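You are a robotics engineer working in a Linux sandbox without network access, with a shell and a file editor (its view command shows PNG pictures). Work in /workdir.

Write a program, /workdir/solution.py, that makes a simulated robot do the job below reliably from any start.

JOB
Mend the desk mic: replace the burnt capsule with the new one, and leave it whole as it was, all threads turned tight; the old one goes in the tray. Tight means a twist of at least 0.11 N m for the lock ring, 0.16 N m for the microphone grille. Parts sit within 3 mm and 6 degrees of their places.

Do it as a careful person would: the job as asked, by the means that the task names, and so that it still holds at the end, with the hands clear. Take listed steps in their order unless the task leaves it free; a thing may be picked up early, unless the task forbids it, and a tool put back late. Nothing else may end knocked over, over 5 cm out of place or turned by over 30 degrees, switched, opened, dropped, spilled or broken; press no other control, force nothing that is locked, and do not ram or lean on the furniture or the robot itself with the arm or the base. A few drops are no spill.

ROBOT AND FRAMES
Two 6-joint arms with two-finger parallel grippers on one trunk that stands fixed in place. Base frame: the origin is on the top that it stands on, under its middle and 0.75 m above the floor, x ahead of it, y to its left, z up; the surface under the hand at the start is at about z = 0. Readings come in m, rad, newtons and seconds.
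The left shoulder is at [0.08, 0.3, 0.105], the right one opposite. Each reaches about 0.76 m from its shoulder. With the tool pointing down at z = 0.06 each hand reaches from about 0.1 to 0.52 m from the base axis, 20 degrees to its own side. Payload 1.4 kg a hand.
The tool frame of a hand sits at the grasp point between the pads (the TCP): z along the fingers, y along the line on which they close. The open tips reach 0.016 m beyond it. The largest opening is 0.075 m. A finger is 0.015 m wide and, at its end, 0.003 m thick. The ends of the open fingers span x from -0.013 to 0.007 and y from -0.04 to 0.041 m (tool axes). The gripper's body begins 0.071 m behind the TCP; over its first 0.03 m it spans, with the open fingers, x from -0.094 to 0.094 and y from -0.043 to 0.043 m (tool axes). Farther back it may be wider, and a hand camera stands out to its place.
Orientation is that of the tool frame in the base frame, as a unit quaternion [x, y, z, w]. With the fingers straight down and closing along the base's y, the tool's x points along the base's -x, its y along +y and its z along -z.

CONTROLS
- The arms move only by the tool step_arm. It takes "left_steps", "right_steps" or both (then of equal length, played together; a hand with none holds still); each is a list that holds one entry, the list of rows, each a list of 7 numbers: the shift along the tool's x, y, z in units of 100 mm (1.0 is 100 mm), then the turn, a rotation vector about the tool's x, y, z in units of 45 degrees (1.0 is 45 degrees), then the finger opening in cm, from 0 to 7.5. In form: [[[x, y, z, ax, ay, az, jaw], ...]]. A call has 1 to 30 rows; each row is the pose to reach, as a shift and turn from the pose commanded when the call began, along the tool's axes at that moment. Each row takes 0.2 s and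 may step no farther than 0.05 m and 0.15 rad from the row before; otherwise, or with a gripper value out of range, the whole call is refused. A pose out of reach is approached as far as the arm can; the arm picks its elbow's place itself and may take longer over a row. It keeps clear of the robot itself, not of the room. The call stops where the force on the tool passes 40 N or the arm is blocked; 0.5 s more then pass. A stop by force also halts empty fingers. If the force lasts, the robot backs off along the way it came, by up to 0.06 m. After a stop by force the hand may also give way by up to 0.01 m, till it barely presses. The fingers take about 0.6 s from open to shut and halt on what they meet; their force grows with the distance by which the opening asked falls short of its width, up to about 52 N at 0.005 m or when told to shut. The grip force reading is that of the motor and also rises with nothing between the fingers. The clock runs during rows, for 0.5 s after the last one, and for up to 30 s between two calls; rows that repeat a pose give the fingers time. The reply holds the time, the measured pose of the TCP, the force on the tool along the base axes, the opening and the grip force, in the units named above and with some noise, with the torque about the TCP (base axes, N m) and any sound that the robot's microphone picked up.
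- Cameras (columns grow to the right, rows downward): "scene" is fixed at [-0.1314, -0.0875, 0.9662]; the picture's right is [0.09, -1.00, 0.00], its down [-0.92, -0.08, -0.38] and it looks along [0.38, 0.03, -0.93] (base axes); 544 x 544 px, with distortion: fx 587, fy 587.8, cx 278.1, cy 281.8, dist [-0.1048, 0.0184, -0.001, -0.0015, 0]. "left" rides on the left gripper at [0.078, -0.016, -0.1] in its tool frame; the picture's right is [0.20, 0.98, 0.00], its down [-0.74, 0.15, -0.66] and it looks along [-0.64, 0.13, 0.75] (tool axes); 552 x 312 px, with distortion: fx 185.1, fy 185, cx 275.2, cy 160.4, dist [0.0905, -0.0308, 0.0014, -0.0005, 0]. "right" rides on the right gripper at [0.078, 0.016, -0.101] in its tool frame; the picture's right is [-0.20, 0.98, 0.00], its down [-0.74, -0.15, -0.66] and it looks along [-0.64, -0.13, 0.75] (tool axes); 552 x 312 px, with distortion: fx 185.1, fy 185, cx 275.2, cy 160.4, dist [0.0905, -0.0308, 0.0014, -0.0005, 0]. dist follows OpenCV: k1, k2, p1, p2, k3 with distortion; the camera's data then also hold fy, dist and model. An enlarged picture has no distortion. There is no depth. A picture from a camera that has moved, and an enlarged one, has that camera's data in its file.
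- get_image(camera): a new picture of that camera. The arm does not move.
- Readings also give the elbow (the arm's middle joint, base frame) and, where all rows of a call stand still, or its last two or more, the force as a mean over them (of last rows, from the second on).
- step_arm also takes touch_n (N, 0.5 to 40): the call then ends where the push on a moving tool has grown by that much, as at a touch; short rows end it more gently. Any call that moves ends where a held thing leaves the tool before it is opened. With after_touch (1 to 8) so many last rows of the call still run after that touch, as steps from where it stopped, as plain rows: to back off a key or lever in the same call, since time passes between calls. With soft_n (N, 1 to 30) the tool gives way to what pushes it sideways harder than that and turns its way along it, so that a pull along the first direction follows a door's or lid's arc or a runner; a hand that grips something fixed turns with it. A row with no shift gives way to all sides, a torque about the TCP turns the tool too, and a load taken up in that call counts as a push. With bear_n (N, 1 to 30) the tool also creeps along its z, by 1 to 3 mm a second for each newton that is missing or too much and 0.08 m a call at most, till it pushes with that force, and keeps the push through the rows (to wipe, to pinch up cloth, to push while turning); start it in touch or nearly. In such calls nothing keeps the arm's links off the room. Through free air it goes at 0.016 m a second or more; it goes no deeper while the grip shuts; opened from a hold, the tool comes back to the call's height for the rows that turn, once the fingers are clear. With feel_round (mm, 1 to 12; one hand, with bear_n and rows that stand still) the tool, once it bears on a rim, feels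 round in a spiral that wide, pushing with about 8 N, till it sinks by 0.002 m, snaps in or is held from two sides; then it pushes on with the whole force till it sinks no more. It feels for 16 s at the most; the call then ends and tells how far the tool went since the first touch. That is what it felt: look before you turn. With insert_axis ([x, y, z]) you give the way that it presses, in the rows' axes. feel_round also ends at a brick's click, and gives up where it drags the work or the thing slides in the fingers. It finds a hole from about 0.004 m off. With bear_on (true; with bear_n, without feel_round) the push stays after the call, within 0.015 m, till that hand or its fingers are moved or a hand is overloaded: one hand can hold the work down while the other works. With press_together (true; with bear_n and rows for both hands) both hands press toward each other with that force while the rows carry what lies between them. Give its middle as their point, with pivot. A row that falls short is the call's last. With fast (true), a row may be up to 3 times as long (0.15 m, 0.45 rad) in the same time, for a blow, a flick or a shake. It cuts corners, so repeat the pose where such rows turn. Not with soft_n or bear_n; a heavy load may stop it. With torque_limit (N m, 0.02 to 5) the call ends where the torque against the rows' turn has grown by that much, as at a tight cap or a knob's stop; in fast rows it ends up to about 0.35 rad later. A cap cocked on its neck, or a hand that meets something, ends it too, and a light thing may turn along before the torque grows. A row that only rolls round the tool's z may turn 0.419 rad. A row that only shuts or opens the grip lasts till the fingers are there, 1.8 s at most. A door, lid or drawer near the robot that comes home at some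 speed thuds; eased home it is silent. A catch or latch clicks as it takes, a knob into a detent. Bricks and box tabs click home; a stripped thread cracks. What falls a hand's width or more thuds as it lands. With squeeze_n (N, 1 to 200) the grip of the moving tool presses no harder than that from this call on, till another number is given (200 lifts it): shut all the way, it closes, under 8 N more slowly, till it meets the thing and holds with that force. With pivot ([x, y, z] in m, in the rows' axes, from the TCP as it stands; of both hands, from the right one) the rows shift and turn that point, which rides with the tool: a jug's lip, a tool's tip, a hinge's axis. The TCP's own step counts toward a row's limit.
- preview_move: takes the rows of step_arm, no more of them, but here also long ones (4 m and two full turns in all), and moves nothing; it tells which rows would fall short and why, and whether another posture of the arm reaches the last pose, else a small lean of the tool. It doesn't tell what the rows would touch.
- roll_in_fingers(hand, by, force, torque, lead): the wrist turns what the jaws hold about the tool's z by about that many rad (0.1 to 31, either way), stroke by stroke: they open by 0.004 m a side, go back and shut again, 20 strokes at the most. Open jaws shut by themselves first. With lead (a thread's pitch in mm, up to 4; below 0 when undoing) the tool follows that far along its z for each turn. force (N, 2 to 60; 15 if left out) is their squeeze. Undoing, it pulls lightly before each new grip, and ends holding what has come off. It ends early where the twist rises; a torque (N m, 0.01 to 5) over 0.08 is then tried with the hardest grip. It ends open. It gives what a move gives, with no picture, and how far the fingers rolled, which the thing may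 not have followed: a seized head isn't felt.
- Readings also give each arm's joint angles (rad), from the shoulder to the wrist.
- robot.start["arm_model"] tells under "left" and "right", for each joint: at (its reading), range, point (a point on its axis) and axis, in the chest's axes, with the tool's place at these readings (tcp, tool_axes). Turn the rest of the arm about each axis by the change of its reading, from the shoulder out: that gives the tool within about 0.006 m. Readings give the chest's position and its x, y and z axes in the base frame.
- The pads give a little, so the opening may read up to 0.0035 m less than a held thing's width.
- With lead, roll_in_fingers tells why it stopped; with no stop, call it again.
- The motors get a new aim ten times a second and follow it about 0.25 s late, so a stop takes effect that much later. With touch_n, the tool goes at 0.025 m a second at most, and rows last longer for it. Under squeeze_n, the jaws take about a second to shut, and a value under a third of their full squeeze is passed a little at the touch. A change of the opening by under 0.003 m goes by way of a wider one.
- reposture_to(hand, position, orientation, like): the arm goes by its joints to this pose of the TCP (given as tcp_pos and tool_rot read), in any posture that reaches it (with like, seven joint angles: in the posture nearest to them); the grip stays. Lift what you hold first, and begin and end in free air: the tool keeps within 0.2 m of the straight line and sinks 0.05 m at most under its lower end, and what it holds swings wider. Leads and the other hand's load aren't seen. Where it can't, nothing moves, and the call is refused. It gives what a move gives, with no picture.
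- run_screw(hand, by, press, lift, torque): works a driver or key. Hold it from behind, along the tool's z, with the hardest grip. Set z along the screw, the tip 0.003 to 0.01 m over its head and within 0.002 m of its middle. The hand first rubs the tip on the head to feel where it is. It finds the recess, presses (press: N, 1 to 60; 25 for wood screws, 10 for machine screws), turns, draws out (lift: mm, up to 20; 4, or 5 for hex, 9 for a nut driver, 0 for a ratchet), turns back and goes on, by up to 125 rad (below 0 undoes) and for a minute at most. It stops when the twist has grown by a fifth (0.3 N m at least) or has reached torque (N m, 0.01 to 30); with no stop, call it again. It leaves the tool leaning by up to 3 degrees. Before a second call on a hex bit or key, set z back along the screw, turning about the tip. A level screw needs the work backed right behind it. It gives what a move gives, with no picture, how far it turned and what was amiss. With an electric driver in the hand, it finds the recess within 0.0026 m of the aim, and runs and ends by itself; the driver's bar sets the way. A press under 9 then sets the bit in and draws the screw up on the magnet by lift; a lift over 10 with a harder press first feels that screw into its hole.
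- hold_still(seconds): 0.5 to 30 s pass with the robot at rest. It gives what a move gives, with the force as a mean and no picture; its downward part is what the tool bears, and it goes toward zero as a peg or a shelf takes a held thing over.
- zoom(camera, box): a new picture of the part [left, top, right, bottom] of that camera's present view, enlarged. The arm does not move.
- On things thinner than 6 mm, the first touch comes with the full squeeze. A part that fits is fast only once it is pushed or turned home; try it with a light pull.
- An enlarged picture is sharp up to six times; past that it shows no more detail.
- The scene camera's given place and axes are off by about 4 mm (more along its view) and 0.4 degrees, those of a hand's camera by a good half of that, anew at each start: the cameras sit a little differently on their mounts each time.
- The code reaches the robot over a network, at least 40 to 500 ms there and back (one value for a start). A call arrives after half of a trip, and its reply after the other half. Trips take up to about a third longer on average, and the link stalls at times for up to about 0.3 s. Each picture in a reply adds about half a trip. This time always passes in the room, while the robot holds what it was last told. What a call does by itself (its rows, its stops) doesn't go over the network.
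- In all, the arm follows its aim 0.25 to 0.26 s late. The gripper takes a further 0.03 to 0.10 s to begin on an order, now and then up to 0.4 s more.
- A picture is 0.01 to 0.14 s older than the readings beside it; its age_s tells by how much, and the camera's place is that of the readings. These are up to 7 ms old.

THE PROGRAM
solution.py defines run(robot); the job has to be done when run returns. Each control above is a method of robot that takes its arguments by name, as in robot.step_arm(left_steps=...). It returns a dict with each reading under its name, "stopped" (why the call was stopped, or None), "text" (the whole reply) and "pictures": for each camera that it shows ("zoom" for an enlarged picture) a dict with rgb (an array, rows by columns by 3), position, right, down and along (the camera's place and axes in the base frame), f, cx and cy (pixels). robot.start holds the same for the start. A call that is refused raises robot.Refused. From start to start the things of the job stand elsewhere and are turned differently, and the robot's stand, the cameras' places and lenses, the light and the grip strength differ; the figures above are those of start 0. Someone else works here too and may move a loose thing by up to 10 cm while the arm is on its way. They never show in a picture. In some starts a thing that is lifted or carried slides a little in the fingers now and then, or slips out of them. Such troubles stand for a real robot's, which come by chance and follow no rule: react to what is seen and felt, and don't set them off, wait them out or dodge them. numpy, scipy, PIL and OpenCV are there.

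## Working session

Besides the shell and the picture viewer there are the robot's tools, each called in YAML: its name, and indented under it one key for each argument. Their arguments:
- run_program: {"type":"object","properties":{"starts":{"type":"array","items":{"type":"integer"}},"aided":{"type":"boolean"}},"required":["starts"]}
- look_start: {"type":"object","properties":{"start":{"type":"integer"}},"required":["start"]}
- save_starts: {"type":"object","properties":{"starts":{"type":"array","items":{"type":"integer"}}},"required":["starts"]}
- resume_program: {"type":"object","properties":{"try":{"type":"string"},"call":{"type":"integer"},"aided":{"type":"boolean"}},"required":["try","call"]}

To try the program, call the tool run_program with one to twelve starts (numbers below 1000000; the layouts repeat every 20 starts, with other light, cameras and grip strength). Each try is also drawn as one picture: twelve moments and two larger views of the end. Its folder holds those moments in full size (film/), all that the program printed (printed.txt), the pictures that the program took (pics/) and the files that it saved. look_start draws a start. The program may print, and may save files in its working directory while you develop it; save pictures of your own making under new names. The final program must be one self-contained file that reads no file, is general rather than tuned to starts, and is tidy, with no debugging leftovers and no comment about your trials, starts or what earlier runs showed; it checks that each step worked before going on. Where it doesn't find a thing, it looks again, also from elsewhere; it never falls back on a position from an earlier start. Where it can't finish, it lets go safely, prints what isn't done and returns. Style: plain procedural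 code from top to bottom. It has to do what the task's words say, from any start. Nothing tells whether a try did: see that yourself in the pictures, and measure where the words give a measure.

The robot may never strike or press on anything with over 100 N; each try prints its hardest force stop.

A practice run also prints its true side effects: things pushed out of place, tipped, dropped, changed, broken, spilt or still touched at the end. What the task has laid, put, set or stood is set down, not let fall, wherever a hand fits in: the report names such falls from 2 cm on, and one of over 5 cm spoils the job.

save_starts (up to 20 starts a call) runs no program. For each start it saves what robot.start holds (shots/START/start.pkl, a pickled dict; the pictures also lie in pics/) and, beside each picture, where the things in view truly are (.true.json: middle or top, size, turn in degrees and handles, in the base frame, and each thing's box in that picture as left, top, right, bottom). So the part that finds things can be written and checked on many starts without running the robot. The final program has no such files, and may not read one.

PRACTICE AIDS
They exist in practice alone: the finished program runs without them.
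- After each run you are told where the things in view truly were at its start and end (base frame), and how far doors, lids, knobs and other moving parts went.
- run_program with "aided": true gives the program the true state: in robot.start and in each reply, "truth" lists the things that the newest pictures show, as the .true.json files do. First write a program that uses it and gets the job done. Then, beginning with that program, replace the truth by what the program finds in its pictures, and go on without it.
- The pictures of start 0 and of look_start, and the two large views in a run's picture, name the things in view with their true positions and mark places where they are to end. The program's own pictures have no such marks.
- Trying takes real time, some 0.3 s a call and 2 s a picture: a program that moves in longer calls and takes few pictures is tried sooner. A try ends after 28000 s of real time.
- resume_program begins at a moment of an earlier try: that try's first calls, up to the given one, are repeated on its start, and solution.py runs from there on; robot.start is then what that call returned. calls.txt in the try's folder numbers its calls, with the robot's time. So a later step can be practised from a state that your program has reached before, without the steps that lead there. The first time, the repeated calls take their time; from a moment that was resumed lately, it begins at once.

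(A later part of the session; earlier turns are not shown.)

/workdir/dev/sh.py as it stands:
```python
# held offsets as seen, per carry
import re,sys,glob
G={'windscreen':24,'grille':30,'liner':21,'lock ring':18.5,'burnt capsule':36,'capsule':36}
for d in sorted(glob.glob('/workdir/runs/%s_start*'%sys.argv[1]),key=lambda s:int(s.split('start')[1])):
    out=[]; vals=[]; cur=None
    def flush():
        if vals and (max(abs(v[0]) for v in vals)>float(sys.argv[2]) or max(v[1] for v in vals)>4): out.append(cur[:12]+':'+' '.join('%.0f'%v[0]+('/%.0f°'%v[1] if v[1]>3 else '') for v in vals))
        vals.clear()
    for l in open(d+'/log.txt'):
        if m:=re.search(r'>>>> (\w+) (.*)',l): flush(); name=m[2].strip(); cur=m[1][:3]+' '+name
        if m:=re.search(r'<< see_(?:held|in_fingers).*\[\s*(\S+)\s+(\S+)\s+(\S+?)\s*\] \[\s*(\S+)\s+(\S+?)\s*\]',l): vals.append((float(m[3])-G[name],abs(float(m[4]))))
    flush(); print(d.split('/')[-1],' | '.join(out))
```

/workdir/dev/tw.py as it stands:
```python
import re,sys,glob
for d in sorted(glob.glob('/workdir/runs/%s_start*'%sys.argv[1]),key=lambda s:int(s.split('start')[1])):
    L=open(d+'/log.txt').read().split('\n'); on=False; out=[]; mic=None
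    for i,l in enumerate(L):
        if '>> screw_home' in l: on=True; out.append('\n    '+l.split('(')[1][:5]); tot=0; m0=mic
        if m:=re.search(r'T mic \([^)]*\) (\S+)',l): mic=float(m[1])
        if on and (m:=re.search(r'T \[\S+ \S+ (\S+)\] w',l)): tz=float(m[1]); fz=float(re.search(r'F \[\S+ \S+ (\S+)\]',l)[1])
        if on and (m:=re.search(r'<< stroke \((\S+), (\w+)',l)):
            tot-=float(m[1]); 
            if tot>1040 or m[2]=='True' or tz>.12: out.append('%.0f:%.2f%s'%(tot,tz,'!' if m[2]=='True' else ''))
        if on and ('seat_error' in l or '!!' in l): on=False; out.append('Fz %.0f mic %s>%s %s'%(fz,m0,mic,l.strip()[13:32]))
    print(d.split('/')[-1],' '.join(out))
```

run_program:
  starts: [21,25,15,22,29,32,33,34,35,36,37,38]
  aided: true

```text
start 21: the program ran to its end; ended at 864 s after 485 calls; force stops 0; side effects: none; picture: runs/022_start21/film.png
truly, at the start (base frame, m): capsule middle [0.184, -0.205, 0.023], turned 120.0 degrees; foam windscreen middle [0.231, -0.085, 0.123], turned -90.0 degrees; microphone grille middle [0.231, -0.085, 0.111], turned -90.0 degrees; scrap tray top [0.231, 0.177, 0.01], turned -90.0 degrees; caps lock key middle [0.403, 0.265, 0.026], slid to -0.0 (shut 0.0, open 0.004); tab key middle [0.421, 0.27, 0.027], slid to -0.0 (shut 0.0, open 0.004); left shift key middle [0.385, 0.258, 0.026], slid to -0.0 (shut 0.0, open 0.004); tilde key middle [0.44, 0.277, 0.028], slid to -0.0 (shut 0.0, open 0.004); left control key middle [0.365, 0.265, 0.025], slid to -0.0 (shut 0.0, open 0.004); q key middle [0.424, 0.246, 0.027], slid to -0.0 (shut 0.0, open 0.004); one key middle [0.442, 0.258, 0.028], slid to -0.0 (shut 0.0, open 0.004); a key middle [0.406, 0.239, 0.026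], slid to -0.0 (shut 0.0, open 0.004); escape key middle [0.463, 0.28, 0.029], slid to -0.0 (shut 0.0, open 0.004); system key middle [0.367, 0.241, 0.025], slid to -0.0 (shut 0.0, open 0.004); small speaker middle [0.383, 0.312, 0.008], turned -104.0 degrees; red wire middle [0.363, 0.312, 0.012]
truly, at the end (base frame, m): foam windscreen middle [0.229, -0.087, 0.123], turned -89.0 degrees; microphone grille middle [0.228, -0.087, 0.111], turned 147.0 degrees; burnt capsule middle [0.229, 0.175, 0.027], turned -72.0 degrees; scrap tray top [0.231, 0.177, 0.01], turned -90.0 degrees; plush toy middle [0.281, 0.578, 0.021]; patch cable middle [0.307, 0.503, 0.003]; desk mic leaflet middle [0.433, -0.197, 0.115], turned -90.0 degrees; jack plug middle [0.39, 0.503, 0.005], turned -25.0 degrees; wire connector middle [0.391, 0.548, 0.002], turned -95.0 degrees; microphone cable middle [0.391, 0.598, 0.005]; kitchen scale middle [0.32, -0.52, 0.009], turned -90.0 degrees; dock power button middle [0.502, -0.41, 0.052], slid to -0.0 (shut 0.0, open 0.002); cable strap roll middle [0.459, 0.506, 0.018], turned -39.0 degrees; desk mic middle [0.228, -0.087, 0.051], turned -92.0 degrees; jumper lead middle [0.457, 0.58, 0.019]; red wire middle [0.363, 0.312, 0.012]
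truly, parts that move: caps lock key slides from 0 (shut) to 4 (open) mm: -0 at the start, -0 to -0 on the way, -0 at the end; tab key slides from 0 (shut) to 4 (open) mm: -0 at the start, -0 to -0 on the way, -0 at the end; left shift key slides from 0 (shut) to 4 (open) mm: -0 at the start, -0 to -0 on the way, -0 at the end; tilde key slides from 0 (shut) to 4 (open) mm: -0 at the start, -0 to -0 on the way, -0 at the end; left control key slides from 0 (shut) to 4 (open) mm: -0 at the start, -0 to -0 on the way, -0 at the end; q key slides from 0 (shut) to 4 (open) mm: -0 at the start, -0 to -0 on the way, -0 at the end; one key slides from 0 (shut) to 4 (open) mm: -0 at the start, -0 to -0 on the way, -0 at the end; a key slides from 0 (shut) to 4 (open) mm: -0 at the start, -0 to -0 on the way, -0 at the end
The mic is mended.

start 25: the program ran to its end; ended at 874 s after 499 calls; force stops 0; side effects: none; picture: runs/022_start25/film.png
truly, at the start (base frame, m): capsule middle [0.283, -0.18, 0.023], turned -137.0 degrees; foam windscreen middle [0.231, -0.085, 0.123], turned -90.0 degrees; scrap tray top [0.231, 0.177, 0.01], turned -90.0 degrees; caps lock key middle [0.403, 0.265, 0.026], slid to -0.0 (shut 0.0, open 0.004); tab key middle [0.421, 0.27, 0.027], slid to -0.0 (shut 0.0, open 0.004); left shift key middle [0.385, 0.258, 0.026], slid to -0.0 (shut 0.0, open 0.004); tilde key middle [0.44, 0.277, 0.028], slid to -0.0 (shut 0.0, open 0.004); left control key middle [0.365, 0.265, 0.025], slid to -0.0 (shut 0.0, open 0.004); q key middle [0.424, 0.246, 0.027], slid to -0.0 (shut 0.0, open 0.004); one key middle [0.442, 0.258, 0.028], slid to -0.0 (shut 0.0, open 0.004); a key middle [0.406, 0.239, 0.026], slid to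 -0.0 (shut 0.0, open 0.004); system key middle [0.367, 0.241, 0.025], slid to -0.0 (shut 0.0, open 0.004); escape key middle [0.463, 0.28, 0.029], slid to -0.0 (shut 0.0, open 0.004); red wire middle [0.363, 0.312, 0.012]; small speaker middle [0.383, 0.312, 0.008], turned -104.0 degrees; z key middle [0.388, 0.227, 0.025], slid to -0.0 (shut 0.0, open 0.004)
truly, at the end (base frame, m): foam windscreen middle [0.23, -0.087, 0.123], turned -89.0 degrees; microphone grille middle [0.23, -0.087, 0.111], turned 150.0 degrees; burnt capsule middle [0.229, 0.168, 0.027], turned -69.0 degrees; scrap tray top [0.231, 0.177, 0.01], turned -90.0 degrees; plush toy middle [0.281, 0.578, 0.021]; jack plug middle [0.26, 0.442, 0.005], turned -91.0 degrees; patch cable middle [0.307, 0.503, 0.003]; desk mic leaflet middle [0.433, -0.197, 0.115], turned -90.0 degrees; jack plug middle [0.39, 0.503, 0.005], turned -25.0 degrees; wire connector middle [0.391, 0.548, 0.002], turned -95.0 degrees; microphone cable middle [0.391, 0.598, 0.005]; dock power button middle [0.502, -0.41, 0.052], slid to -0.0 (shut 0.0, open 0.002); kitchen scale middle [0.32, -0.52, 0.009], turned -90.0 degrees; desk mic middle [0.23, -0.087, 0.051], turned -92.0 degrees; cable strap roll middle [0.459, 0.506, 0.018], turned -39.0 degrees; jumper lead middle [0.457, 0.58, 0.019]
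truly, parts that move: caps lock key slides from 0 (shut) to 4 (open) mm: -0 at the start, -0 to -0 on the way, -0 at the end; tab key slides from 0 (shut) to 4 (open) mm: -0 at the start, -0 to -0 on the way, -0 at the end; left shift key slides from 0 (shut) to 4 (open) mm: -0 at the start, -0 to -0 on the way, -0 at the end; tilde key slides from 0 (shut) to 4 (open) mm: -0 at the start, -0 to -0 on the way, -0 at the end; left control key slides from 0 (shut) to 4 (open) mm: -0 at the start, -0 to -0 on the way, -0 at the end; q key slides from 0 (shut) to 4 (open) mm: -0 at the start, -0 to -0 on the way, -0 at the end; one key slides from 0 (shut) to 4 (open) mm: -0 at the start, -0 to -0 on the way, -0 at the end; a key slides from 0 (shut) to 4 (open) mm: -0 at the start, -0 to -0 on the way, -0 at the end
The mic is mended.

start 15: the program ran to its end; ended at 996 s after 481 calls; force stops 0; side effects: none; picture: runs/022_start15/film.png
truly, at the start (base frame, m): capsule middle [0.221, -0.2, 0.023], turned -64.0 degrees; foam windscreen middle [0.231, -0.085, 0.123], turned -90.0 degrees; scrap tray top [0.231, 0.177, 0.01], turned -90.0 degrees; caps lock key middle [0.403, 0.265, 0.026], slid to -0.0 (shut 0.0, open 0.004); tab key middle [0.421, 0.27, 0.027], slid to -0.0 (shut 0.0, open 0.004); left shift key middle [0.385, 0.258, 0.026], slid to -0.0 (shut 0.0, open 0.004); tilde key middle [0.44, 0.277, 0.028], slid to -0.0 (shut 0.0, open 0.004); left control key middle [0.365, 0.265, 0.025], slid to -0.0 (shut 0.0, open 0.004); q key middle [0.424, 0.246, 0.027], slid to -0.0 (shut 0.0, open 0.004); one key middle [0.442, 0.258, 0.028], slid to -0.0 (shut 0.0, open 0.004); a key middle [0.406, 0.239, 0.026], slid to -0.0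 (shut 0.0, open 0.004); escape key middle [0.463, 0.28, 0.029], slid to -0.0 (shut 0.0, open 0.004); small speaker middle [0.383, 0.312, 0.008], turned -104.0 degrees; system key middle [0.367, 0.241, 0.025], slid to -0.0 (shut 0.0, open 0.004); red wire middle [0.363, 0.312, 0.012]; z key middle [0.388, 0.227, 0.025], slid to -0.0 (shut 0.0, open 0.004)
truly, at the end (base frame, m): foam windscreen middle [0.229, -0.087, 0.123], turned -123.0 degrees; microphone grille middle [0.229, -0.087, 0.111], turned 143.0 degrees; burnt capsule middle [0.23, 0.172, 0.027], turned -71.0 degrees; scrap tray top [0.231, 0.177, 0.01], turned -90.0 degrees; plush toy middle [0.281, 0.578, 0.021]; jack plug middle [0.26, 0.442, 0.005], turned -91.0 degrees; patch cable middle [0.307, 0.503, 0.003]; desk mic leaflet middle [0.433, -0.197, 0.115], turned -90.0 degrees; jack plug middle [0.39, 0.503, 0.005], turned -25.0 degrees; wire connector middle [0.391, 0.548, 0.002], turned -95.0 degrees; microphone cable middle [0.391, 0.598, 0.005]; kitchen scale middle [0.32, -0.52, 0.009], turned -90.0 degrees; cable strap roll middle [0.459, 0.506, 0.018], turned -39.0 degrees; desk mic middle [0.229, -0.087, 0.051], turned -91.0 degrees; jumper lead middle [0.457, 0.58, 0.019]; red wire middle [0.363, 0.312, 0.012]
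truly, parts that move: caps lock key slides from 0 (shut) to 4 (open) mm: -0 at the start, -0 to -0 on the way, -0 at the end; tab key slides from 0 (shut) to 4 (open) mm: -0 at the start, -0 to -0 on the way, -0 at the end; left shift key slides from 0 (shut) to 4 (open) mm: -0 at the start, -0 to -0 on the way, -0 at the end; tilde key slides from 0 (shut) to 4 (open) mm: -0 at the start, -0 to -0 on the way, -0 at the end; left control key slides from 0 (shut) to 4 (open) mm: -0 at the start, -0 to -0 on the way, -0 at the end; q key slides from 0 (shut) to 4 (open) mm: -0 at the start, -0 to -0 on the way, -0 at the end; one key slides from 0 (shut) to 4 (open) mm: -0 at the start, -0 to -0 on the way, -0 at the end; a key slides from 0 (shut) to 4 (open) mm: -0 at the start, -0 to -0 on the way, -0 at the end
The mic is mended.

start 22: the program ran to its end; ended at 910 s after 509 calls; force stops 0; side effects: none; picture: runs/022_start22/film.png
truly, at the start (base frame, m): capsule middle [0.303, -0.329, 0.023], turned 112.0 degrees; foam windscreen middle [0.231, -0.135, 0.123], turned -90.0 degrees; microphone grille middle [0.231, -0.135, 0.111], turned -90.0 degrees; small speaker middle [0.383, 0.262, 0.008], turned -104.0 degrees; red wire middle [0.363, 0.262, 0.012]; wooden plug middle [0.415, 0.275, 0.003], turned -90.0 degrees; tab key middle [0.421, 0.22, 0.027], slid to -0.0 (shut 0.0, open 0.004); tilde key middle [0.44, 0.227, 0.028], slid to -0.0 (shut 0.0, open 0.004); speaker lead middle [0.425, 0.285, 0.002]; caps lock key middle [0.403, 0.215, 0.026], slid to -0.0 (shut 0.0, open 0.004); left control key middle [0.365, 0.215, 0.025], slid to -0.0 (shut 0.0, open 0.004); left shift key middle [0.385, 0.208, 0.026], slid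 to -0.0 (shut 0.0, open 0.004); escape key middle [0.463, 0.23, 0.029], slid to -0.0 (shut 0.0, open 0.004); one key middle [0.442, 0.208, 0.028], slid to -0.0 (shut 0.0, open 0.004); adapter cord middle [0.475, 0.303, 0.01]; q key middle [0.424, 0.196, 0.027], slid to -0.0 (shut 0.0, open 0.004)
truly, at the end (base frame, m): foam windscreen middle [0.228, -0.137, 0.123], turned -87.0 degrees; microphone grille middle [0.228, -0.137, 0.111], turned 138.0 degrees; burnt capsule middle [0.23, 0.122, 0.027], turned -62.0 degrees; plush toy middle [0.281, 0.528, 0.021]; mute box middle [0.251, 0.624, 0.014], turned -74.0 degrees; patch cable middle [0.307, 0.453, 0.003]; desk mic leaflet middle [0.433, -0.247, 0.115], turned -90.0 degrees; mute box lead middle [0.343, 0.667, 0.066]; microphone cable middle [0.391, 0.548, 0.005]; wire connector middle [0.391, 0.498, 0.002], turned -95.0 degrees; jack plug middle [0.39, 0.453, 0.005], turned -25.0 degrees; desk mic middle [0.228, -0.137, 0.051], turned -91.0 degrees; cream project board middle [0.251, -0.135, 0.003], turned -90.0 degrees; white test notes sheet middle [0.296, 0.746, 0.052], its own corners [[0.19, 0.818, 0.056], [0.264, 0.624, 0.028], [0.403, 0.676, 0.036], [0.327, 0.866, 0.086]], 100% lying open; jumper lead middle [0.457, 0.53, 0.019]; cable strap roll middle [0.459, 0.456, 0.018], turned -39.0 degrees
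truly, parts that move: tab key slides from 0 (shut) to 4 (open) mm: -0 at the start, -0 to -0 on the way, -0 at the end; tilde key slides from 0 (shut) to 4 (open) mm: -0 at the start, -0 to -0 on the way, -0 at the end; caps lock key slides from 0 (shut) to 4 (open) mm: -0 at the start, -0 to -0 on the way, -0 at the end; left control key slides from 0 (shut) to 4 (open) mm: -0 at the start, -0 to -0 on the way, -0 at the end; left shift key slides from 0 (shut) to 4 (open) mm: -0 at the start, -0 to -0 on the way, -0 at the end; escape key slides from 0 (shut) to 4 (open) mm: -0 at the start, -0 to -0 on the way, -0 at the end; one key slides from 0 (shut) to 4 (open) mm: -0 at the start, -0 to -0 on the way, -0 at the end; q key slides from 0 (shut) to 4 (open) mm: -0 at the start, -0 to -0 on the way, -0 at the end
The mic is mended.

start 29: the program ran to its end; ended at 873 s after 493 calls; force stops 0; side effects: none; picture: runs/022_start29/film.png
truly, at the start (base frame, m): capsule middle [0.22, -0.362, 0.023], turned -75.0 degrees; foam windscreen middle [0.231, -0.185, 0.123], turned -90.0 degrees; microphone grille middle [0.231, -0.185, 0.111], turned -90.0 degrees; scrap tray top [0.231, 0.077, 0.01], turned -90.0 degrees; barrel plug middle [0.447, 0.322, 0.005], turned -80.0 degrees; desk mic leaflet middle [0.433, -0.297, 0.115], turned -90.0 degrees; speaker lead middle [0.425, 0.235, 0.002]; wooden plug middle [0.415, 0.225, 0.003], turned -90.0 degrees; small speaker middle [0.383, 0.212, 0.008], turned -104.0 degrees; red wire middle [0.363, 0.212, 0.012]; adapter cord middle [0.475, 0.253, 0.01]; tilde key middle [0.44, 0.177, 0.028], slid to -0.0 (shut 0.0, open 0.004); tab key middle [0.421, 0.17, 0.027], slid to -0.0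 (shut 0.0, open 0.004); caps lock key middle [0.403, 0.165, 0.026], slid to -0.0 (shut 0.0, open 0.004); desk mic middle [0.231, -0.185, 0.051], turned -90.0 degrees; jack plug middle [0.39, 0.403, 0.005], turned -25.0 degrees
truly, at the end (base frame, m): foam windscreen middle [0.23, -0.186, 0.123], turned -91.0 degrees; microphone grille middle [0.229, -0.186, 0.111], turned 162.0 degrees; burnt capsule middle [0.227, 0.066, 0.027], turned -54.0 degrees; scrap tray top [0.231, 0.077, 0.01], turned -90.0 degrees; plush toy middle [0.281, 0.478, 0.021]; mute box lead middle [0.343, 0.617, 0.066]; desk mic leaflet middle [0.433, -0.297, 0.115], turned -90.0 degrees; desk mic middle [0.229, -0.186, 0.051], turned -97.0 degrees; white test notes sheet middle [0.296, 0.696, 0.052], its own corners [[0.19, 0.768, 0.056], [0.264, 0.574, 0.028], [0.403, 0.626, 0.036], [0.327, 0.816, 0.086]], 100% lying open; patch cable middle [0.307, 0.403, 0.003]; cream project board middle [0.251, -0.185, 0.003], turned -90.0 degrees; microphone cable middle [0.391, 0.498, 0.005]; jack plug middle [0.26, 0.342, 0.005], turned -91.0 degrees; wire connector middle [0.391, 0.448, 0.002], turned -95.0 degrees; red tin lid middle [0.304, 0.717, 0.02], turned -72.0 degrees; white wiring sheet middle [0.32, 0.738, 0.064], its own corners [[0.213, 0.808, 0.07], [0.29, 0.618, 0.03], [0.427, 0.67, 0.048], [0.349, 0.859, 0.096]], 100% lying open
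truly, parts that move: tilde key slides from 0 (shut) to 4 (open) mm: -0 at the start, -0 to -0 on the way, -0 at the end; tab key slides from 0 (shut) to 4 (open) mm: -0 at the start, -0 to -0 on the way, -0 at the end; caps lock key slides from 0 (shut) to 4 (open) mm: -0 at the start, -0 to -0 on the way, -0 at the end; right control key slides from 0 (shut) to 4 (open) mm: -0 at the start, -0 to -0 on the way, -0 at the end; menu key slides from 0 (shut) to 4 (open) mm: -0 at the start, -0 to -0 on the way, -0 at the end; function key slides from 0 (shut) to 4 (open) mm: -0 at the start, -0 to -0 on the way, -0 at the end; right shift key slides from 0 (shut) to 4 (open) mm: -0 at the start, -0 to -0 on the way, -0 at the end; right alt key slides from 0 (shut) to 4 (open) mm: -0 at the start, -0 to -0 on the way, -0 at the end
Trying again, since the grille is not where it was
The mic is mended.

start 32: the program ran to its end; ended at 774 s after 481 calls; force stops 0; side effects: none; picture: runs/022_start32/film.png
truly, at the start (base frame, m): capsule middle [0.245, -0.273, 0.023], turned -97.0 degrees; foam windscreen middle [0.231, -0.085, 0.123], turned -90.0 degrees; scrap tray top [0.231, 0.177, 0.01], turned -90.0 degrees; caps lock key middle [0.403, 0.265, 0.026], slid to -0.0 (shut 0.0, open 0.004); tab key middle [0.421, 0.27, 0.027], slid to -0.0 (shut 0.0, open 0.004); left shift key middle [0.385, 0.258, 0.026], slid to -0.0 (shut 0.0, open 0.004); tilde key middle [0.44, 0.277, 0.028], slid to -0.0 (shut 0.0, open 0.004); left control key middle [0.365, 0.265, 0.025], slid to -0.0 (shut 0.0, open 0.004); q key middle [0.424, 0.246, 0.027], slid to -0.0 (shut 0.0, open 0.004); one key middle [0.442, 0.258, 0.028], slid to -0.0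 (shut 0.0, open 0.004); a key middle [0.406, 0.239, 0.026], slid to -0.0 (shut 0.0, open 0.004); system key middle [0.367, 0.241, 0.025], slid to -0.0 (shut 0.0, open 0.004); red wire middle [0.363, 0.312, 0.012]; small speaker middle [0.383, 0.312, 0.008], turned -104.0 degrees; escape key middle [0.463, 0.28, 0.029], slid to -0.0 (shut 0.0, open 0.004); z key middle [0.388, 0.227, 0.025], slid to -0.0 (shut 0.0, open 0.004)
truly, at the end (base frame, m): foam windscreen middle [0.229, -0.094, 0.123], turned -160.0 degrees; microphone grille middle [0.229, -0.095, 0.111], turned 143.0 degrees; burnt capsule middle [0.23, 0.17, 0.027], turned -60.0 degrees; scrap tray top [0.231, 0.176, 0.01], turned -90.0 degrees; plush toy middle [0.281, 0.578, 0.021]; jack plug middle [0.26, 0.442, 0.005], turned -91.0 degrees; patch cable middle [0.307, 0.503, 0.003]; desk mic leaflet middle [0.433, -0.197, 0.115], turned -90.0 degrees; jack plug middle [0.39, 0.503, 0.005], turned -25.0 degrees; wire connector middle [0.391, 0.548, 0.002], turned -95.0 degrees; microphone cable middle [0.391, 0.598, 0.005]; kitchen scale middle [0.32, -0.52, 0.009], turned -90.0 degrees; dock power button middle [0.502, -0.41, 0.052], slid to -0.0 (shut 0.0, open 0.002); desk mic middle [0.229, -0.095, 0.051], turned -88.0 degrees; cable strap roll middle [0.459, 0.506, 0.018], turned -39.0 degrees; jumper lead middle [0.457, 0.58, 0.019]
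truly, parts that move: caps lock key slides from 0 (shut) to 4 (open) mm: -0 at the start, -0 to -0 on the way, -0 at the end; tab key slides from 0 (shut) to 4 (open) mm: -0 at the start, -0 to -0 on the way, -0 at the end; left shift key slides from 0 (shut) to 4 (open) mm: -0 at the start, -0 to -0 on the way, -0 at the end; tilde key slides from 0 (shut) to 4 (open) mm: -0 at the start, -0 to -0 on the way, -0 at the end; left control key slides from 0 (shut) to 4 (open) mm: -0 at the start, -0 to -0 on the way, -0 at the end; q key slides from 0 (shut) to 4 (open) mm: -0 at the start, -0 to -0 on the way, -0 at the end; one key slides from 0 (shut) to 4 (open) mm: -0 at the start, -0 to -0 on the way, -0 at the end; a key slides from 0 (shut) to 4 (open) mm: -0 at the start, -0 to -0 on the way, -0 at the end
Trying again, since the windscreen is not where it was
The mic is mended.

start 33: the program ran to its end; ended at 836 s after 502 calls; force stops 0; side effects: none; picture: runs/022_start33/film.png
truly, at the start (base frame, m): capsule middle [0.241, -0.183, 0.023], turned -54.0 degrees; foam windscreen middle [0.231, -0.085, 0.123], turned -90.0 degrees; microphone grille middle [0.231, -0.085, 0.111], turned -90.0 degrees; scrap tray top [0.231, 0.177, 0.01], turned -90.0 degrees; caps lock key middle [0.403, 0.265, 0.026], slid to -0.0 (shut 0.0, open 0.004); tab key middle [0.421, 0.27, 0.027], slid to -0.0 (shut 0.0, open 0.004); left shift key middle [0.385, 0.258, 0.026], slid to -0.0 (shut 0.0, open 0.004); tilde key middle [0.44, 0.277, 0.028], slid to -0.0 (shut 0.0, open 0.004); left control key middle [0.365, 0.265, 0.025], slid to -0.0 (shut 0.0, open 0.004); q key middle [0.424, 0.246, 0.027], slid to -0.0 (shut 0.0, open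 0.004); one key middle [0.442, 0.258, 0.028], slid to -0.0 (shut 0.0, open 0.004); a key middle [0.406, 0.239, 0.026], slid to -0.0 (shut 0.0, open 0.004); system key middle [0.367, 0.241, 0.025], slid to -0.0 (shut 0.0, open 0.004); escape key middle [0.463, 0.28, 0.029], slid to -0.0 (shut 0.0, open 0.004); red wire middle [0.363, 0.312, 0.012]; small speaker middle [0.383, 0.312, 0.008], turned -104.0 degrees
truly, at the end (base frame, m): foam windscreen middle [0.227, -0.085, 0.123], turned -89.0 degrees; microphone grille middle [0.226, -0.085, 0.111], turned 15.0 degrees; burnt capsule middle [0.232, 0.179, 0.027], turned -68.0 degrees; scrap tray top [0.231, 0.177, 0.01], turned -90.0 degrees; plush toy middle [0.281, 0.578, 0.021]; jack plug middle [0.26, 0.442, 0.005], turned -91.0 degrees; patch cable middle [0.307, 0.503, 0.003]; desk mic leaflet middle [0.433, -0.197, 0.115], turned -90.0 degrees; jack plug middle [0.39, 0.503, 0.005], turned -25.0 degrees; wire connector middle [0.391, 0.548, 0.002], turned -95.0 degrees; microphone cable middle [0.391, 0.598, 0.005]; kitchen scale middle [0.32, -0.52, 0.009], turned -90.0 degrees; dock power button middle [0.502, -0.41, 0.052], slid to -0.0 (shut 0.0, open 0.002); desk mic middle [0.226, -0.085, 0.051], turned -100.0 degrees; cable strap roll middle [0.459, 0.506, 0.018], turned -39.0 degrees; jumper lead middle [0.457, 0.58, 0.019]
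truly, parts that move: caps lock key slides from 0 (shut) to 4 (open) mm: -0 at the start, -0 to -0 on the way, -0 at the end; tab key slides from 0 (shut) to 4 (open) mm: -0 at the start, -0 to -0 on the way, -0 at the end; left shift key slides from 0 (shut) to 4 (open) mm: -0 at the start, -0 to -0 on the way, -0 at the end; tilde key slides from 0 (shut) to 4 (open) mm: -0 at the start, -0 to -0 on the way, -0 at the end; left control key slides from 0 (shut) to 4 (open) mm: -0 at the start, -0 to -0 on the way, -0 at the end; q key slides from 0 (shut) to 4 (open) mm: -0 at the start, -0 to -0 on the way, -0 at the end; one key slides from 0 (shut) to 4 (open) mm: -0 at the start, -0 to -0 on the way, -0 at the end; a key slides from 0 (shut) to 4 (open) mm: -0 at the start, -0 to -0 on the way, -0 at the end
The mic is mended.

start 34: the program ran to its end; ended at 947 s after 496 calls; force stops 0; side effects: none; picture: runs/022_start34/film.png
truly, at the start (base frame, m): capsule middle [0.237, -0.195, 0.023], turned 53.0 degrees; foam windscreen middle [0.231, -0.085, 0.123], turned -90.0 degrees; scrap tray top [0.231, 0.177, 0.01], turned -90.0 degrees; caps lock key middle [0.403, 0.265, 0.026], slid to -0.0 (shut 0.0, open 0.004); tab key middle [0.421, 0.27, 0.027], slid to -0.0 (shut 0.0, open 0.004); left shift key middle [0.385, 0.258, 0.026], slid to -0.0 (shut 0.0, open 0.004); tilde key middle [0.44, 0.277, 0.028], slid to -0.0 (shut 0.0, open 0.004); left control key middle [0.365, 0.265, 0.025], slid to -0.0 (shut 0.0, open 0.004); q key middle [0.424, 0.246, 0.027], slid to -0.0 (shut 0.0, open 0.004); one key middle [0.442, 0.258, 0.028], slid to -0.0 (shut 0.0, open 0.004); a key middle [0.406, 0.239, 0.026], slid to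 -0.0 (shut 0.0, open 0.004); escape key middle [0.463, 0.28, 0.029], slid to -0.0 (shut 0.0, open 0.004); system key middle [0.367, 0.241, 0.025], slid to -0.0 (shut 0.0, open 0.004); small speaker middle [0.383, 0.312, 0.008], turned -104.0 degrees; red wire middle [0.363, 0.312, 0.012]; z key middle [0.388, 0.227, 0.025], slid to -0.0 (shut 0.0, open 0.004)
truly, at the end (base frame, m): foam windscreen middle [0.228, -0.092, 0.123], turned -135.0 degrees; microphone grille middle [0.228, -0.092, 0.111], turned 143.0 degrees; burnt capsule middle [0.232, 0.177, 0.027], turned -66.0 degrees; scrap tray top [0.231, 0.177, 0.01], turned -90.0 degrees; plush toy middle [0.281, 0.578, 0.021]; jack plug middle [0.26, 0.442, 0.005], turned -91.0 degrees; patch cable middle [0.307, 0.503, 0.003]; desk mic leaflet middle [0.433, -0.197, 0.115], turned -90.0 degrees; jack plug middle [0.39, 0.503, 0.005], turned -25.0 degrees; wire connector middle [0.391, 0.548, 0.002], turned -95.0 degrees; microphone cable middle [0.391, 0.598, 0.005]; kitchen scale middle [0.32, -0.52, 0.009], turned -90.0 degrees; dock power button middle [0.502, -0.41, 0.052], slid to -0.0 (shut 0.0, open 0.002); desk mic middle [0.228, -0.092, 0.051], turned -97.0 degrees; cable strap roll middle [0.459, 0.506, 0.018], turned -39.0 degrees; jumper lead middle [0.457, 0.58, 0.019]
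truly, parts that move: caps lock key slides from 0 (shut) to 4 (open) mm: -0 at the start, -0 to -0 on the way, -0 at the end; tab key slides from 0 (shut) to 4 (open) mm: -0 at the start, -0 to -0 on the way, -0 at the end; left shift key slides from 0 (shut) to 4 (open) mm: -0 at the start, -0 to -0 on the way, -0 at the end; tilde key slides from 0 (shut) to 4 (open) mm: -0 at the start, -0 to -0 on the way, -0 at the end; left control key slides from 0 (shut) to 4 (open) mm: -0 at the start, -0 to -0 on the way, -0 at the end; q key slides from 0 (shut) to 4 (open) mm: -0 at the start, -0 to -0 on the way, -0 at the end; one key slides from 0 (shut) to 4 (open) mm: -0 at the start, -0 to -0 on the way, -0 at the end; a key slides from 0 (shut) to 4 (open) mm: -0 at the start, -0 to -0 on the way, -0 at the end
Trying again, since the lock ring is not where it was
The mic is mended.

start 35: the program ran to its end; ended at 795 s after 487 calls; force stops 0; side effects: none; picture: runs/022_start35/film.png
truly, at the start (base frame, m): capsule middle [0.221, -0.2, 0.023], turned -64.0 degrees; foam windscreen middle [0.231, -0.085, 0.123], turned -90.0 degrees; scrap tray top [0.231, 0.177, 0.01], turned -90.0 degrees; caps lock key middle [0.403, 0.265, 0.026], slid to -0.0 (shut 0.0, open 0.004); tab key middle [0.421, 0.27, 0.027], slid to -0.0 (shut 0.0, open 0.004); left shift key middle [0.385, 0.258, 0.026], slid to -0.0 (shut 0.0, open 0.004); tilde key middle [0.44, 0.277, 0.028], slid to -0.0 (shut 0.0, open 0.004); left control key middle [0.365, 0.265, 0.025], slid to -0.0 (shut 0.0, open 0.004); q key middle [0.424, 0.246, 0.027], slid to -0.0 (shut 0.0, open 0.004); one key middle [0.442, 0.258, 0.028], slid to -0.0 (shut 0.0, open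 0.004); a key middle [0.406, 0.239, 0.026], slid to -0.0 (shut 0.0, open 0.004); escape key middle [0.463, 0.28, 0.029], slid to -0.0 (shut 0.0, open 0.004); small speaker middle [0.383, 0.312, 0.008], turned -104.0 degrees; system key middle [0.367, 0.241, 0.025], slid to -0.0 (shut 0.0, open 0.004); red wire middle [0.363, 0.312, 0.012]; z key middle [0.388, 0.227, 0.025], slid to -0.0 (shut 0.0, open 0.004)
truly, at the end (base frame, m): foam windscreen middle [0.226, -0.081, 0.123], turned -89.0 degrees; microphone grille middle [0.226, -0.081, 0.111], turned 119.0 degrees; burnt capsule middle [0.229, 0.17, 0.027], turned -69.0 degrees; scrap tray top [0.231, 0.177, 0.01], turned -90.0 degrees; plush toy middle [0.281, 0.578, 0.021]; jack plug middle [0.26, 0.442, 0.005], turned -91.0 degrees; patch cable middle [0.307, 0.503, 0.003]; desk mic leaflet middle [0.433, -0.197, 0.115], turned -90.0 degrees; jack plug middle [0.39, 0.503, 0.005], turned -25.0 degrees; wire connector middle [0.391, 0.548, 0.002], turned -95.0 degrees; microphone cable middle [0.391, 0.598, 0.005]; kitchen scale middle [0.32, -0.52, 0.009], turned -90.0 degrees; cable strap roll middle [0.459, 0.506, 0.018], turned -39.0 degrees; desk mic middle [0.226, -0.081, 0.051], turned -101.0 degrees; jumper lead middle [0.457, 0.58, 0.019]; red wire middle [0.363, 0.312, 0.012]
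truly, parts that move: caps lock key slides from 0 (shut) to 4 (open) mm: -0 at the start, -0 to -0 on the way, -0 at the end; tab key slides from 0 (shut) to 4 (open) mm: -0 at the start, -0 to -0 on the way, -0 at the end; left shift key slides from 0 (shut) to 4 (open) mm: -0 at the start, -0 to -0 on the way, -0 at the end; tilde key slides from 0 (shut) to 4 (open) mm: -0 at the start, -0 to -0 on the way, -0 at the end; left control key slides from 0 (shut) to 4 (open) mm: -0 at the start, -0 to -0 on the way, -0 at the end; q key slides from 0 (shut) to 4 (open) mm: -0 at the start, -0 to -0 on the way, -0 at the end; one key slides from 0 (shut) to 4 (open) mm: -0 at the start, -0 to -0 on the way, -0 at the end; a key slides from 0 (shut) to 4 (open) mm: -0 at the start, -0 to -0 on the way, -0 at the end
The mic is mended.

start 36: the program ran to its end; ended at 851 s after 484 calls; force stops 0; side effects: none; picture: runs/022_start36/film.png
truly, at the start (base frame, m): capsule middle [0.26, -0.262, 0.023], turned -17.0 degrees; foam windscreen middle [0.231, -0.085, 0.123], turned -90.0 degrees; microphone grille middle [0.231, -0.085, 0.111], turned -90.0 degrees; scrap tray top [0.231, 0.177, 0.01], turned -90.0 degrees; caps lock key middle [0.403, 0.265, 0.026], slid to -0.0 (shut 0.0, open 0.004); tab key middle [0.421, 0.27, 0.027], slid to -0.0 (shut 0.0, open 0.004); left shift key middle [0.385, 0.258, 0.026], slid to -0.0 (shut 0.0, open 0.004); tilde key middle [0.44, 0.277, 0.028], slid to -0.0 (shut 0.0, open 0.004); left control key middle [0.365, 0.265, 0.025], slid to -0.0 (shut 0.0, open 0.004); q key middle [0.424, 0.246, 0.027], slid to -0.0 (shut 0.0, open 0.004); one key middle [0.442, 0.258, 0.028], slid to -0.0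 (shut 0.0, open 0.004); a key middle [0.406, 0.239, 0.026], slid to -0.0 (shut 0.0, open 0.004); escape key middle [0.463, 0.28, 0.029], slid to -0.0 (shut 0.0, open 0.004); system key middle [0.367, 0.241, 0.025], slid to -0.0 (shut 0.0, open 0.004); small speaker middle [0.383, 0.312, 0.008], turned -104.0 degrees; red wire middle [0.363, 0.312, 0.012]
truly, at the end (base frame, m): foam windscreen middle [0.23, -0.088, 0.123], turned -136.0 degrees; microphone grille middle [0.23, -0.087, 0.111], turned 147.0 degrees; burnt capsule middle [0.234, 0.174, 0.027], turned -68.0 degrees; scrap tray top [0.231, 0.176, 0.01], turned -90.0 degrees; plush toy middle [0.281, 0.578, 0.021]; jack plug middle [0.26, 0.442, 0.005], turned -91.0 degrees; patch cable middle [0.307, 0.503, 0.003]; desk mic leaflet middle [0.433, -0.197, 0.115], turned -90.0 degrees; jack plug middle [0.39, 0.503, 0.005], turned -25.0 degrees; wire connector middle [0.391, 0.548, 0.002], turned -95.0 degrees; microphone cable middle [0.391, 0.598, 0.005]; kitchen scale middle [0.32, -0.52, 0.009], turned -90.0 degrees; dock power button middle [0.502, -0.41, 0.052], slid to -0.0 (shut 0.0, open 0.002); desk mic middle [0.23, -0.087, 0.051], turned -89.0 degrees; cable strap roll middle [0.459, 0.506, 0.018], turned -39.0 degrees; jumper lead middle [0.457, 0.58, 0.019]
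truly, parts that move: caps lock key slides from 0 (shut) to 4 (open) mm: -0 at the start, -0 to -0 on the way, -0 at the end; tab key slides from 0 (shut) to 4 (open) mm: -0 at the start, -0 to -0 on the way, -0 at the end; left shift key slides from 0 (shut) to 4 (open) mm: -0 at the start, -0 to -0 on the way, -0 at the end; tilde key slides from 0 (shut) to 4 (open) mm: -0 at the start, -0 to -0 on the way, -0 at the end; left control key slides from 0 (shut) to 4 (open) mm: -0 at the start, -0 to -0 on the way, -0 at the end; q key slides from 0 (shut) to 4 (open) mm: -0 at the start, -0 to -0 on the way, -0 at the end; one key slides from 0 (shut) to 4 (open) mm: -0 at the start, -0 to -0 on the way, -0 at the end; a key slides from 0 (shut) to 4 (open) mm: -0 at the start, -0 to -0 on the way, -0 at the end
The mic is mended.

start 37: the program ran to its end; ended at 781 s after 473 calls; force stops 0; side effects: none; picture: runs/022_start37/film.png
truly, at the start (base frame, m): capsule middle [0.261, -0.335, 0.023], turned -91.0 degrees; foam windscreen middle [0.231, -0.185, 0.123], turned -90.0 degrees; microphone grille middle [0.231, -0.185, 0.111], turned -90.0 degrees; scrap tray top [0.231, 0.077, 0.01], turned -90.0 degrees; barrel plug middle [0.447, 0.322, 0.005], turned -80.0 degrees; desk mic leaflet middle [0.433, -0.297, 0.115], turned -90.0 degrees; speaker lead middle [0.425, 0.235, 0.002]; wooden plug middle [0.415, 0.225, 0.003], turned -90.0 degrees; small speaker middle [0.383, 0.212, 0.008], turned -104.0 degrees; red wire middle [0.363, 0.212, 0.012]; adapter cord middle [0.475, 0.253, 0.01]; tilde key middle [0.44, 0.177, 0.028], slid to -0.0 (shut 0.0, open 0.004); tab key middle [0.421, 0.17, 0.027], slid to -0.0 (shut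 0.0, open 0.004); desk mic middle [0.231, -0.185, 0.051], turned -90.0 degrees; caps lock key middle [0.403, 0.165, 0.026], slid to -0.0 (shut 0.0, open 0.004); escape key middle [0.463, 0.18, 0.029], slid to -0.0 (shut 0.0, open 0.004)
truly, at the end (base frame, m): foam windscreen middle [0.227, -0.184, 0.123], turned -90.0 degrees; microphone grille middle [0.227, -0.185, 0.111], turned 147.0 degrees; burnt capsule middle [0.231, 0.07, 0.027], turned -52.0 degrees; scrap tray top [0.231, 0.077, 0.01], turned -90.0 degrees; plush toy middle [0.281, 0.478, 0.021]; mute box lead middle [0.343, 0.617, 0.066]; desk mic leaflet middle [0.433, -0.297, 0.115], turned -90.0 degrees; desk mic middle [0.227, -0.185, 0.051], turned -89.0 degrees; white test notes sheet middle [0.296, 0.696, 0.052], its own corners [[0.19, 0.768, 0.056], [0.264, 0.574, 0.028], [0.403, 0.626, 0.036], [0.327, 0.816, 0.086]], 100% lying open; patch cable middle [0.307, 0.403, 0.003]; cream project board middle [0.251, -0.185, 0.003], turned -90.0 degrees; microphone cable middle [0.391, 0.498, 0.005]; jack plug middle [0.26, 0.342, 0.005], turned -91.0 degrees; red tin lid middle [0.304, 0.717, 0.02], turned -72.0 degrees; wire connector middle [0.391, 0.448, 0.002], turned -95.0 degrees; white wiring sheet middle [0.32, 0.738, 0.064], its own corners [[0.213, 0.808, 0.07], [0.29, 0.618, 0.03], [0.427, 0.67, 0.048], [0.349, 0.859, 0.096]], 100% lying open
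truly, parts that move: tilde key slides from 0 (shut) to 4 (open) mm: -0 at the start, -0 to -0 on the way, -0 at the end; tab key slides from 0 (shut) to 4 (open) mm: -0 at the start, -0 to -0 on the way, -0 at the end; caps lock key slides from 0 (shut) to 4 (open) mm: -0 at the start, -0 to -0 on the way, -0 at the end; escape key slides from 0 (shut) to 4 (open) mm: -0 at the start, -0 to -0 on the way, -0 at the end; right control key slides from 0 (shut) to 4 (open) mm: -0 at the start, -0 to -0 on the way, -0 at the end; menu key slides from 0 (shut) to 4 (open) mm: -0 at the start, -0 to -0 on the way, -0 at the end; function key slides from 0 (shut) to 4 (open) mm: -0 at the start, -0 to -0 on the way, -0 at the end; right shift key slides from 0 (shut) to 4 (open) mm: -0 at the start, -0 to -0 on the way, -0 at the end
The mic is mended.

start 38: the program ran to its end; ended at 924 s after 567 calls; force stops 0; side effects: none; picture: runs/022_start38/film.png
truly, at the start (base frame, m): capsule middle [0.278, -0.308, 0.023], turned 120.0 degrees; foam windscreen middle [0.231, -0.085, 0.123], turned -90.0 degrees; microphone grille middle [0.231, -0.085, 0.111], turned -90.0 degrees; caps lock key middle [0.403, 0.265, 0.026], slid to -0.0 (shut 0.0, open 0.004); tab key middle [0.421, 0.27, 0.027], slid to -0.0 (shut 0.0, open 0.004); left shift key middle [0.385, 0.258, 0.026], slid to -0.0 (shut 0.0, open 0.004); tilde key middle [0.44, 0.277, 0.028], slid to -0.0 (shut 0.0, open 0.004); left control key middle [0.365, 0.265, 0.025], slid to -0.0 (shut 0.0, open 0.004); q key middle [0.424, 0.246, 0.027], slid to -0.0 (shut 0.0, open 0.004); one key middle [0.442, 0.258, 0.028], slid to -0.0 (shut 0.0, open 0.004); a key middle [0.406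, 0.239, 0.026], slid to -0.0 (shut 0.0, open 0.004); escape key middle [0.463, 0.28, 0.029], slid to -0.0 (shut 0.0, open 0.004); system key middle [0.367, 0.241, 0.025], slid to -0.0 (shut 0.0, open 0.004); small speaker middle [0.383, 0.312, 0.008], turned -104.0 degrees; red wire middle [0.363, 0.312, 0.012]; z key middle [0.388, 0.227, 0.025], slid to -0.0 (shut 0.0, open 0.004)
truly, at the end (base frame, m): foam windscreen middle [0.23, -0.09, 0.123], turned -90.0 degrees; microphone grille middle [0.23, -0.09, 0.111], turned 143.0 degrees; burnt capsule middle [0.234, 0.183, 0.027], turned -67.0 degrees; scrap tray top [0.231, 0.176, 0.01], turned -90.0 degrees; plush toy middle [0.281, 0.578, 0.021]; jack plug middle [0.26, 0.442, 0.005], turned -91.0 degrees; patch cable middle [0.307, 0.503, 0.003]; desk mic leaflet middle [0.433, -0.197, 0.115], turned -90.0 degrees; jack plug middle [0.39, 0.503, 0.005], turned -25.0 degrees; microphone cable middle [0.391, 0.598, 0.005]; mute box lead middle [0.343, 0.717, 0.066]; kitchen scale middle [0.32, -0.52, 0.009], turned -90.0 degrees; dock power button middle [0.502, -0.41, 0.052], slid to -0.0 (shut 0.0, open 0.002); desk mic middle [0.23, -0.09, 0.051], turned -95.0 degrees; cable strap roll middle [0.459, 0.506, 0.018], turned -39.0 degrees; jumper lead middle [0.457, 0.58, 0.019]
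truly, parts that move: caps lock key slides from 0 (shut) to 4 (open) mm: -0 at the start, -0 to -0 on the way, -0 at the end; tab key slides from 0 (shut) to 4 (open) mm: -0 at the start, -0 to -0 on the way, -0 at the end; left shift key slides from 0 (shut) to 4 (open) mm: -0 at the start, -0 to -0 on the way, -0 at the end; tilde key slides from 0 (shut) to 4 (open) mm: -0 at the start, -0 to -0 on the way, -0 at the end; left control key slides from 0 (shut) to 4 (open) mm: -0 at the start, -0 to -0 on the way, -0 at the end; q key slides from 0 (shut) to 4 (open) mm: -0 at the start, -0 to -0 on the way, -0 at the end; one key slides from 0 (shut) to 4 (open) mm: -0 at the start, -0 to -0 on the way, -0 at the end; a key slides from 0 (shut) to 4 (open) mm: -0 at the start, -0 to -0 on the way, -0 at the end
Trying again, since the lock ring is not where it was
Trying again, since the windscreen does not go on
The mic is mended.
```

```bash
cd /workdir; python3 dev/po.py 022; python3 dev/sh.py 022 3 | cut -c1-200; python3 dev/tw.py 022 | sed -E 's/ [0-9-]+:-?0\.0[0-9]!//g' | cut -c1-170
```

```text
start15 |caps |lock |line |gril |wind
start21 |caps |lock |line |gril |wind 0.7>-0.7,-0.4 h43 1.6>-0.9,-0.8 h43
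start22 |caps |lock |line |gril |wind 1.1>-0.9,-0.3 h24 2.2>-1.7,+0.2 h45
start25 |caps |lock |line |gril |wind
start29 |caps |lock |line |gril |wind
start32 |caps |lock |line |gril |wind
start33 |caps |lock |line |gril |wind
start34 |caps |lock |line |gril |wind
start35 |caps |lock |line |gril |wind
start36 |caps |lock |line |gril |wind
start37 |caps |lock |line |gril |wind
start38 |caps |lock 1.3>+1.2,+0.9 h21 1.6>-0.8,+1.5 h19 |line |gril |wind 0.5>-1.1,+0.0 h46 1.8>-0.9,-0.4 h44 0.9>+0.4,-0.2 h10 |wind
022_start15 
022_start21 rem grille:1 1 23 | ref grille:-4 -4 -3 -3 -3 -3 -4
022_start22 rem windscre:-4/6° -3/6° | ref capsule:-2 -4 -3 -3 -3 -2 | ref lock rin:-1 -0 -0 -0 -0 -1 -1 -1 -1 -1 -2/6° | ref liner:-2 -2 -2 -2/6° -2/6° -2/6° -2/6° -2/6° | ref windscre:-2/6° -3/6° -3
022_start25 rem grille:1 0 6
022_start29 ref lock rin:-0 -0 -0 -0 -0 -0 -0 -1 -1 -2/6° | ref liner:-2 -2 -3 -3 -3/6°
022_start32 
022_start33 ref liner:-2/6° -2/6° -2/6° -2/6° -2/6° -2/6° | ref grille:-3 -4 -3 -3 -3/11° -3 -3 -3 -2
022_start34 ref liner:-2/5° -2/5° -2/5° -2/5° -2/5° -1/5° | ref grille:-6 -6 -6 -6 -6 -6
022_start35 ref liner:-3 -2 -2 -2 -3 | ref grille:-3 -3 -3 -2 -2 -3
022_start36 ref liner:1/5° -0/5° -0/5° -0/5° -0/5° -0/5° 1/5°
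022_start37 rem windscre:-3 -4
022_start38 rem liner:-2 -3 | ref lock rin:1/6° 1 1 1 1 0 0 0 0 0 0 0 1 1 0 0 0 0 0 -1 -0 0 0 -0 -0 -1 | ref grille:-5 -4 -4 -4 -4 -4 | ref windscre:-3/6° -4/6° -4/6° -4/6° -4/6° -4/6° -4/6° -4/6° -4/
022_start15 
    lock  1064:0.14 1070:0.14 1077:0.18 1083:0.39 1088:0.39 Fz -2 mic -87.0>-88.0  (1.0, 0.7) 
    grill 1063:0.27 1068:0.19 1073:0.14 1077:0.29 1082:0.23 1086:0.55 Fz -2 mic -88.0>-91.0  (0.0, 0.4)
022_start21 
    lock  1064:0.13 1070:0.15 1075:0.17 1081:0.14 1086:0.25 1090:0.32 1094:0.29 Fz 0 mic -88.0>-89.0  (1.0, 0.7) 
    grill 1064:0.14 1069:0.20 1074:0.29 1079:0.25 1083:0.46 Fz -1 mic -89.0>-92.0  (-0.2, 0.5)
022_start22 
    lock  1064:0.15 1070:0.12 1076:0.16 1081:0.16 1087:0.27 1092:0.32 Fz -2 mic -86.0>-88.0  (0.9, 0.3) 
    grill 1064:0.22 1070:0.21 1075:0.19 1080:0.31 1085:0.40 Fz -2 mic -88.0>-91.0  (1.2, 0.7)
022_start25 
    lock  1064:0.14 1070:0.16 1075:0.13 1080:0.16 1085:0.41 1089:0.37 Fz -0 mic -89.0>-91.0  (1.3, 0.8) 
    grill 1063:0.20 1068:0.19 1073:0.27 1078:0.35 1082:0.38 Fz -2 mic -91.0>-92.0  (0.1, 0.5)
022_start29 
    lock  1064:0.13 1070:0.20 1075:0.22 1081:0.12 1086:0.32 1090:0.46 1095:0.40 Fz -2 mic -86.0>-95.0  (1.2, 0.7) 
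    grill 1069:0.16 1074:0.25 1079:0.34 1084:0.29 Fz -2 mic -95.0>-97.0  (-0.1, 0.5)
022_start32 
    lock  1064:0.15 1071:0.14 1076:0.16 1082:0.25 1086:0.35 Fz -2 mic -80.0>-81.0  (1.1, 0.6) 
    grill 1064:0.12 1070:0.22 1075:0.26 1081:0.34 1087:0.31 Fz -1 mic -81.0>-88.0  (0.0, 0.1)
022_start33 
    lock  1064:0.12 1069:0.14 1074:0.17 1079:0.23 1084:0.32 Fz -0 mic -87.0>-88.0  (1.1, 0.6) 
    grill 1064:0.16 1069:0.16 1074:0.27 1079:0.26 1084:0.28 1090:0.11 1095:0.25 1100:0.29 1105:0.20 1110:0.28 1114:0.32 1118:0.36 Fz 1 mic -88.0>-100.0  (-1.2, 0.2)
022_start34 
    lock  1064:0.12 1070:0.18 1076:0.16 1081:0.26 1086:0.28 1091:0.36 Fz -1 mic -87.0>-89.0  (1.1, 0.6) 
    grill 1063:0.12 1069:0.14 1074:0.23 1079:0.24 1084:0.27 1088:0.40 Fz -1 mic -89.0>-97.0  (-0.1, 0.7)
022_start35 
    lock  1064:0.14 1070:0.15 1076:0.18 1082:0.15 1086:0.41 Fz -1 mic -87.0>-88.0  (1.3, 0.7) 
    grill 1064:0.08 1070:0.11 1076:0.19 1081:0.15 1086:0.24 1091:0.25 1097:0.35 1102:0.26 1108:0.05 1113:0.28 1117:0.32 1121:0.35 Fz 1 mic -88.0>-101.0  (-0.2, 0.3)
022_start36 
    lock  1064:0.12 1069:0.06 1075:0.19 1080:0.23 1085:0.38 Fz -0 mic -87.0>-88.0  (1.1, 0.7) 
    grill 1064:0.20 1069:0.22 1075:0.33 1079:0.27 1083:0.43 Fz -1 mic -88.0>-89.0  (-0.6, 0.6)
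022_start37 
    lock  1063:0.13 1068:0.15 1073:0.15 1078:0.17 1082:0.38 1085:0.37 Fz -1 mic -84.0>-86.0  (1.2, 0.8) 
    grill 879:0.13 1064:0.14 1069:0.18 1074:0.21 1079:0.26 1084:0.28 1088:0.39 Fz -1 mic -86.0>-89.0  (0.2, 0.4)
022_start38 
    lock  1064:0.12 1070:0.14 1076:0.18 1082:0.20 1086:0.41 Fz -2 mic -87.0>-90.0  (1.5, 0.8) 
    grill 1064:0.15 1069:0.16 1074:0.23 1079:0.23 1084:0.36 1088:0.43 Fz -1 mic -90.0>-95.0  (0.7, 0.7)
```

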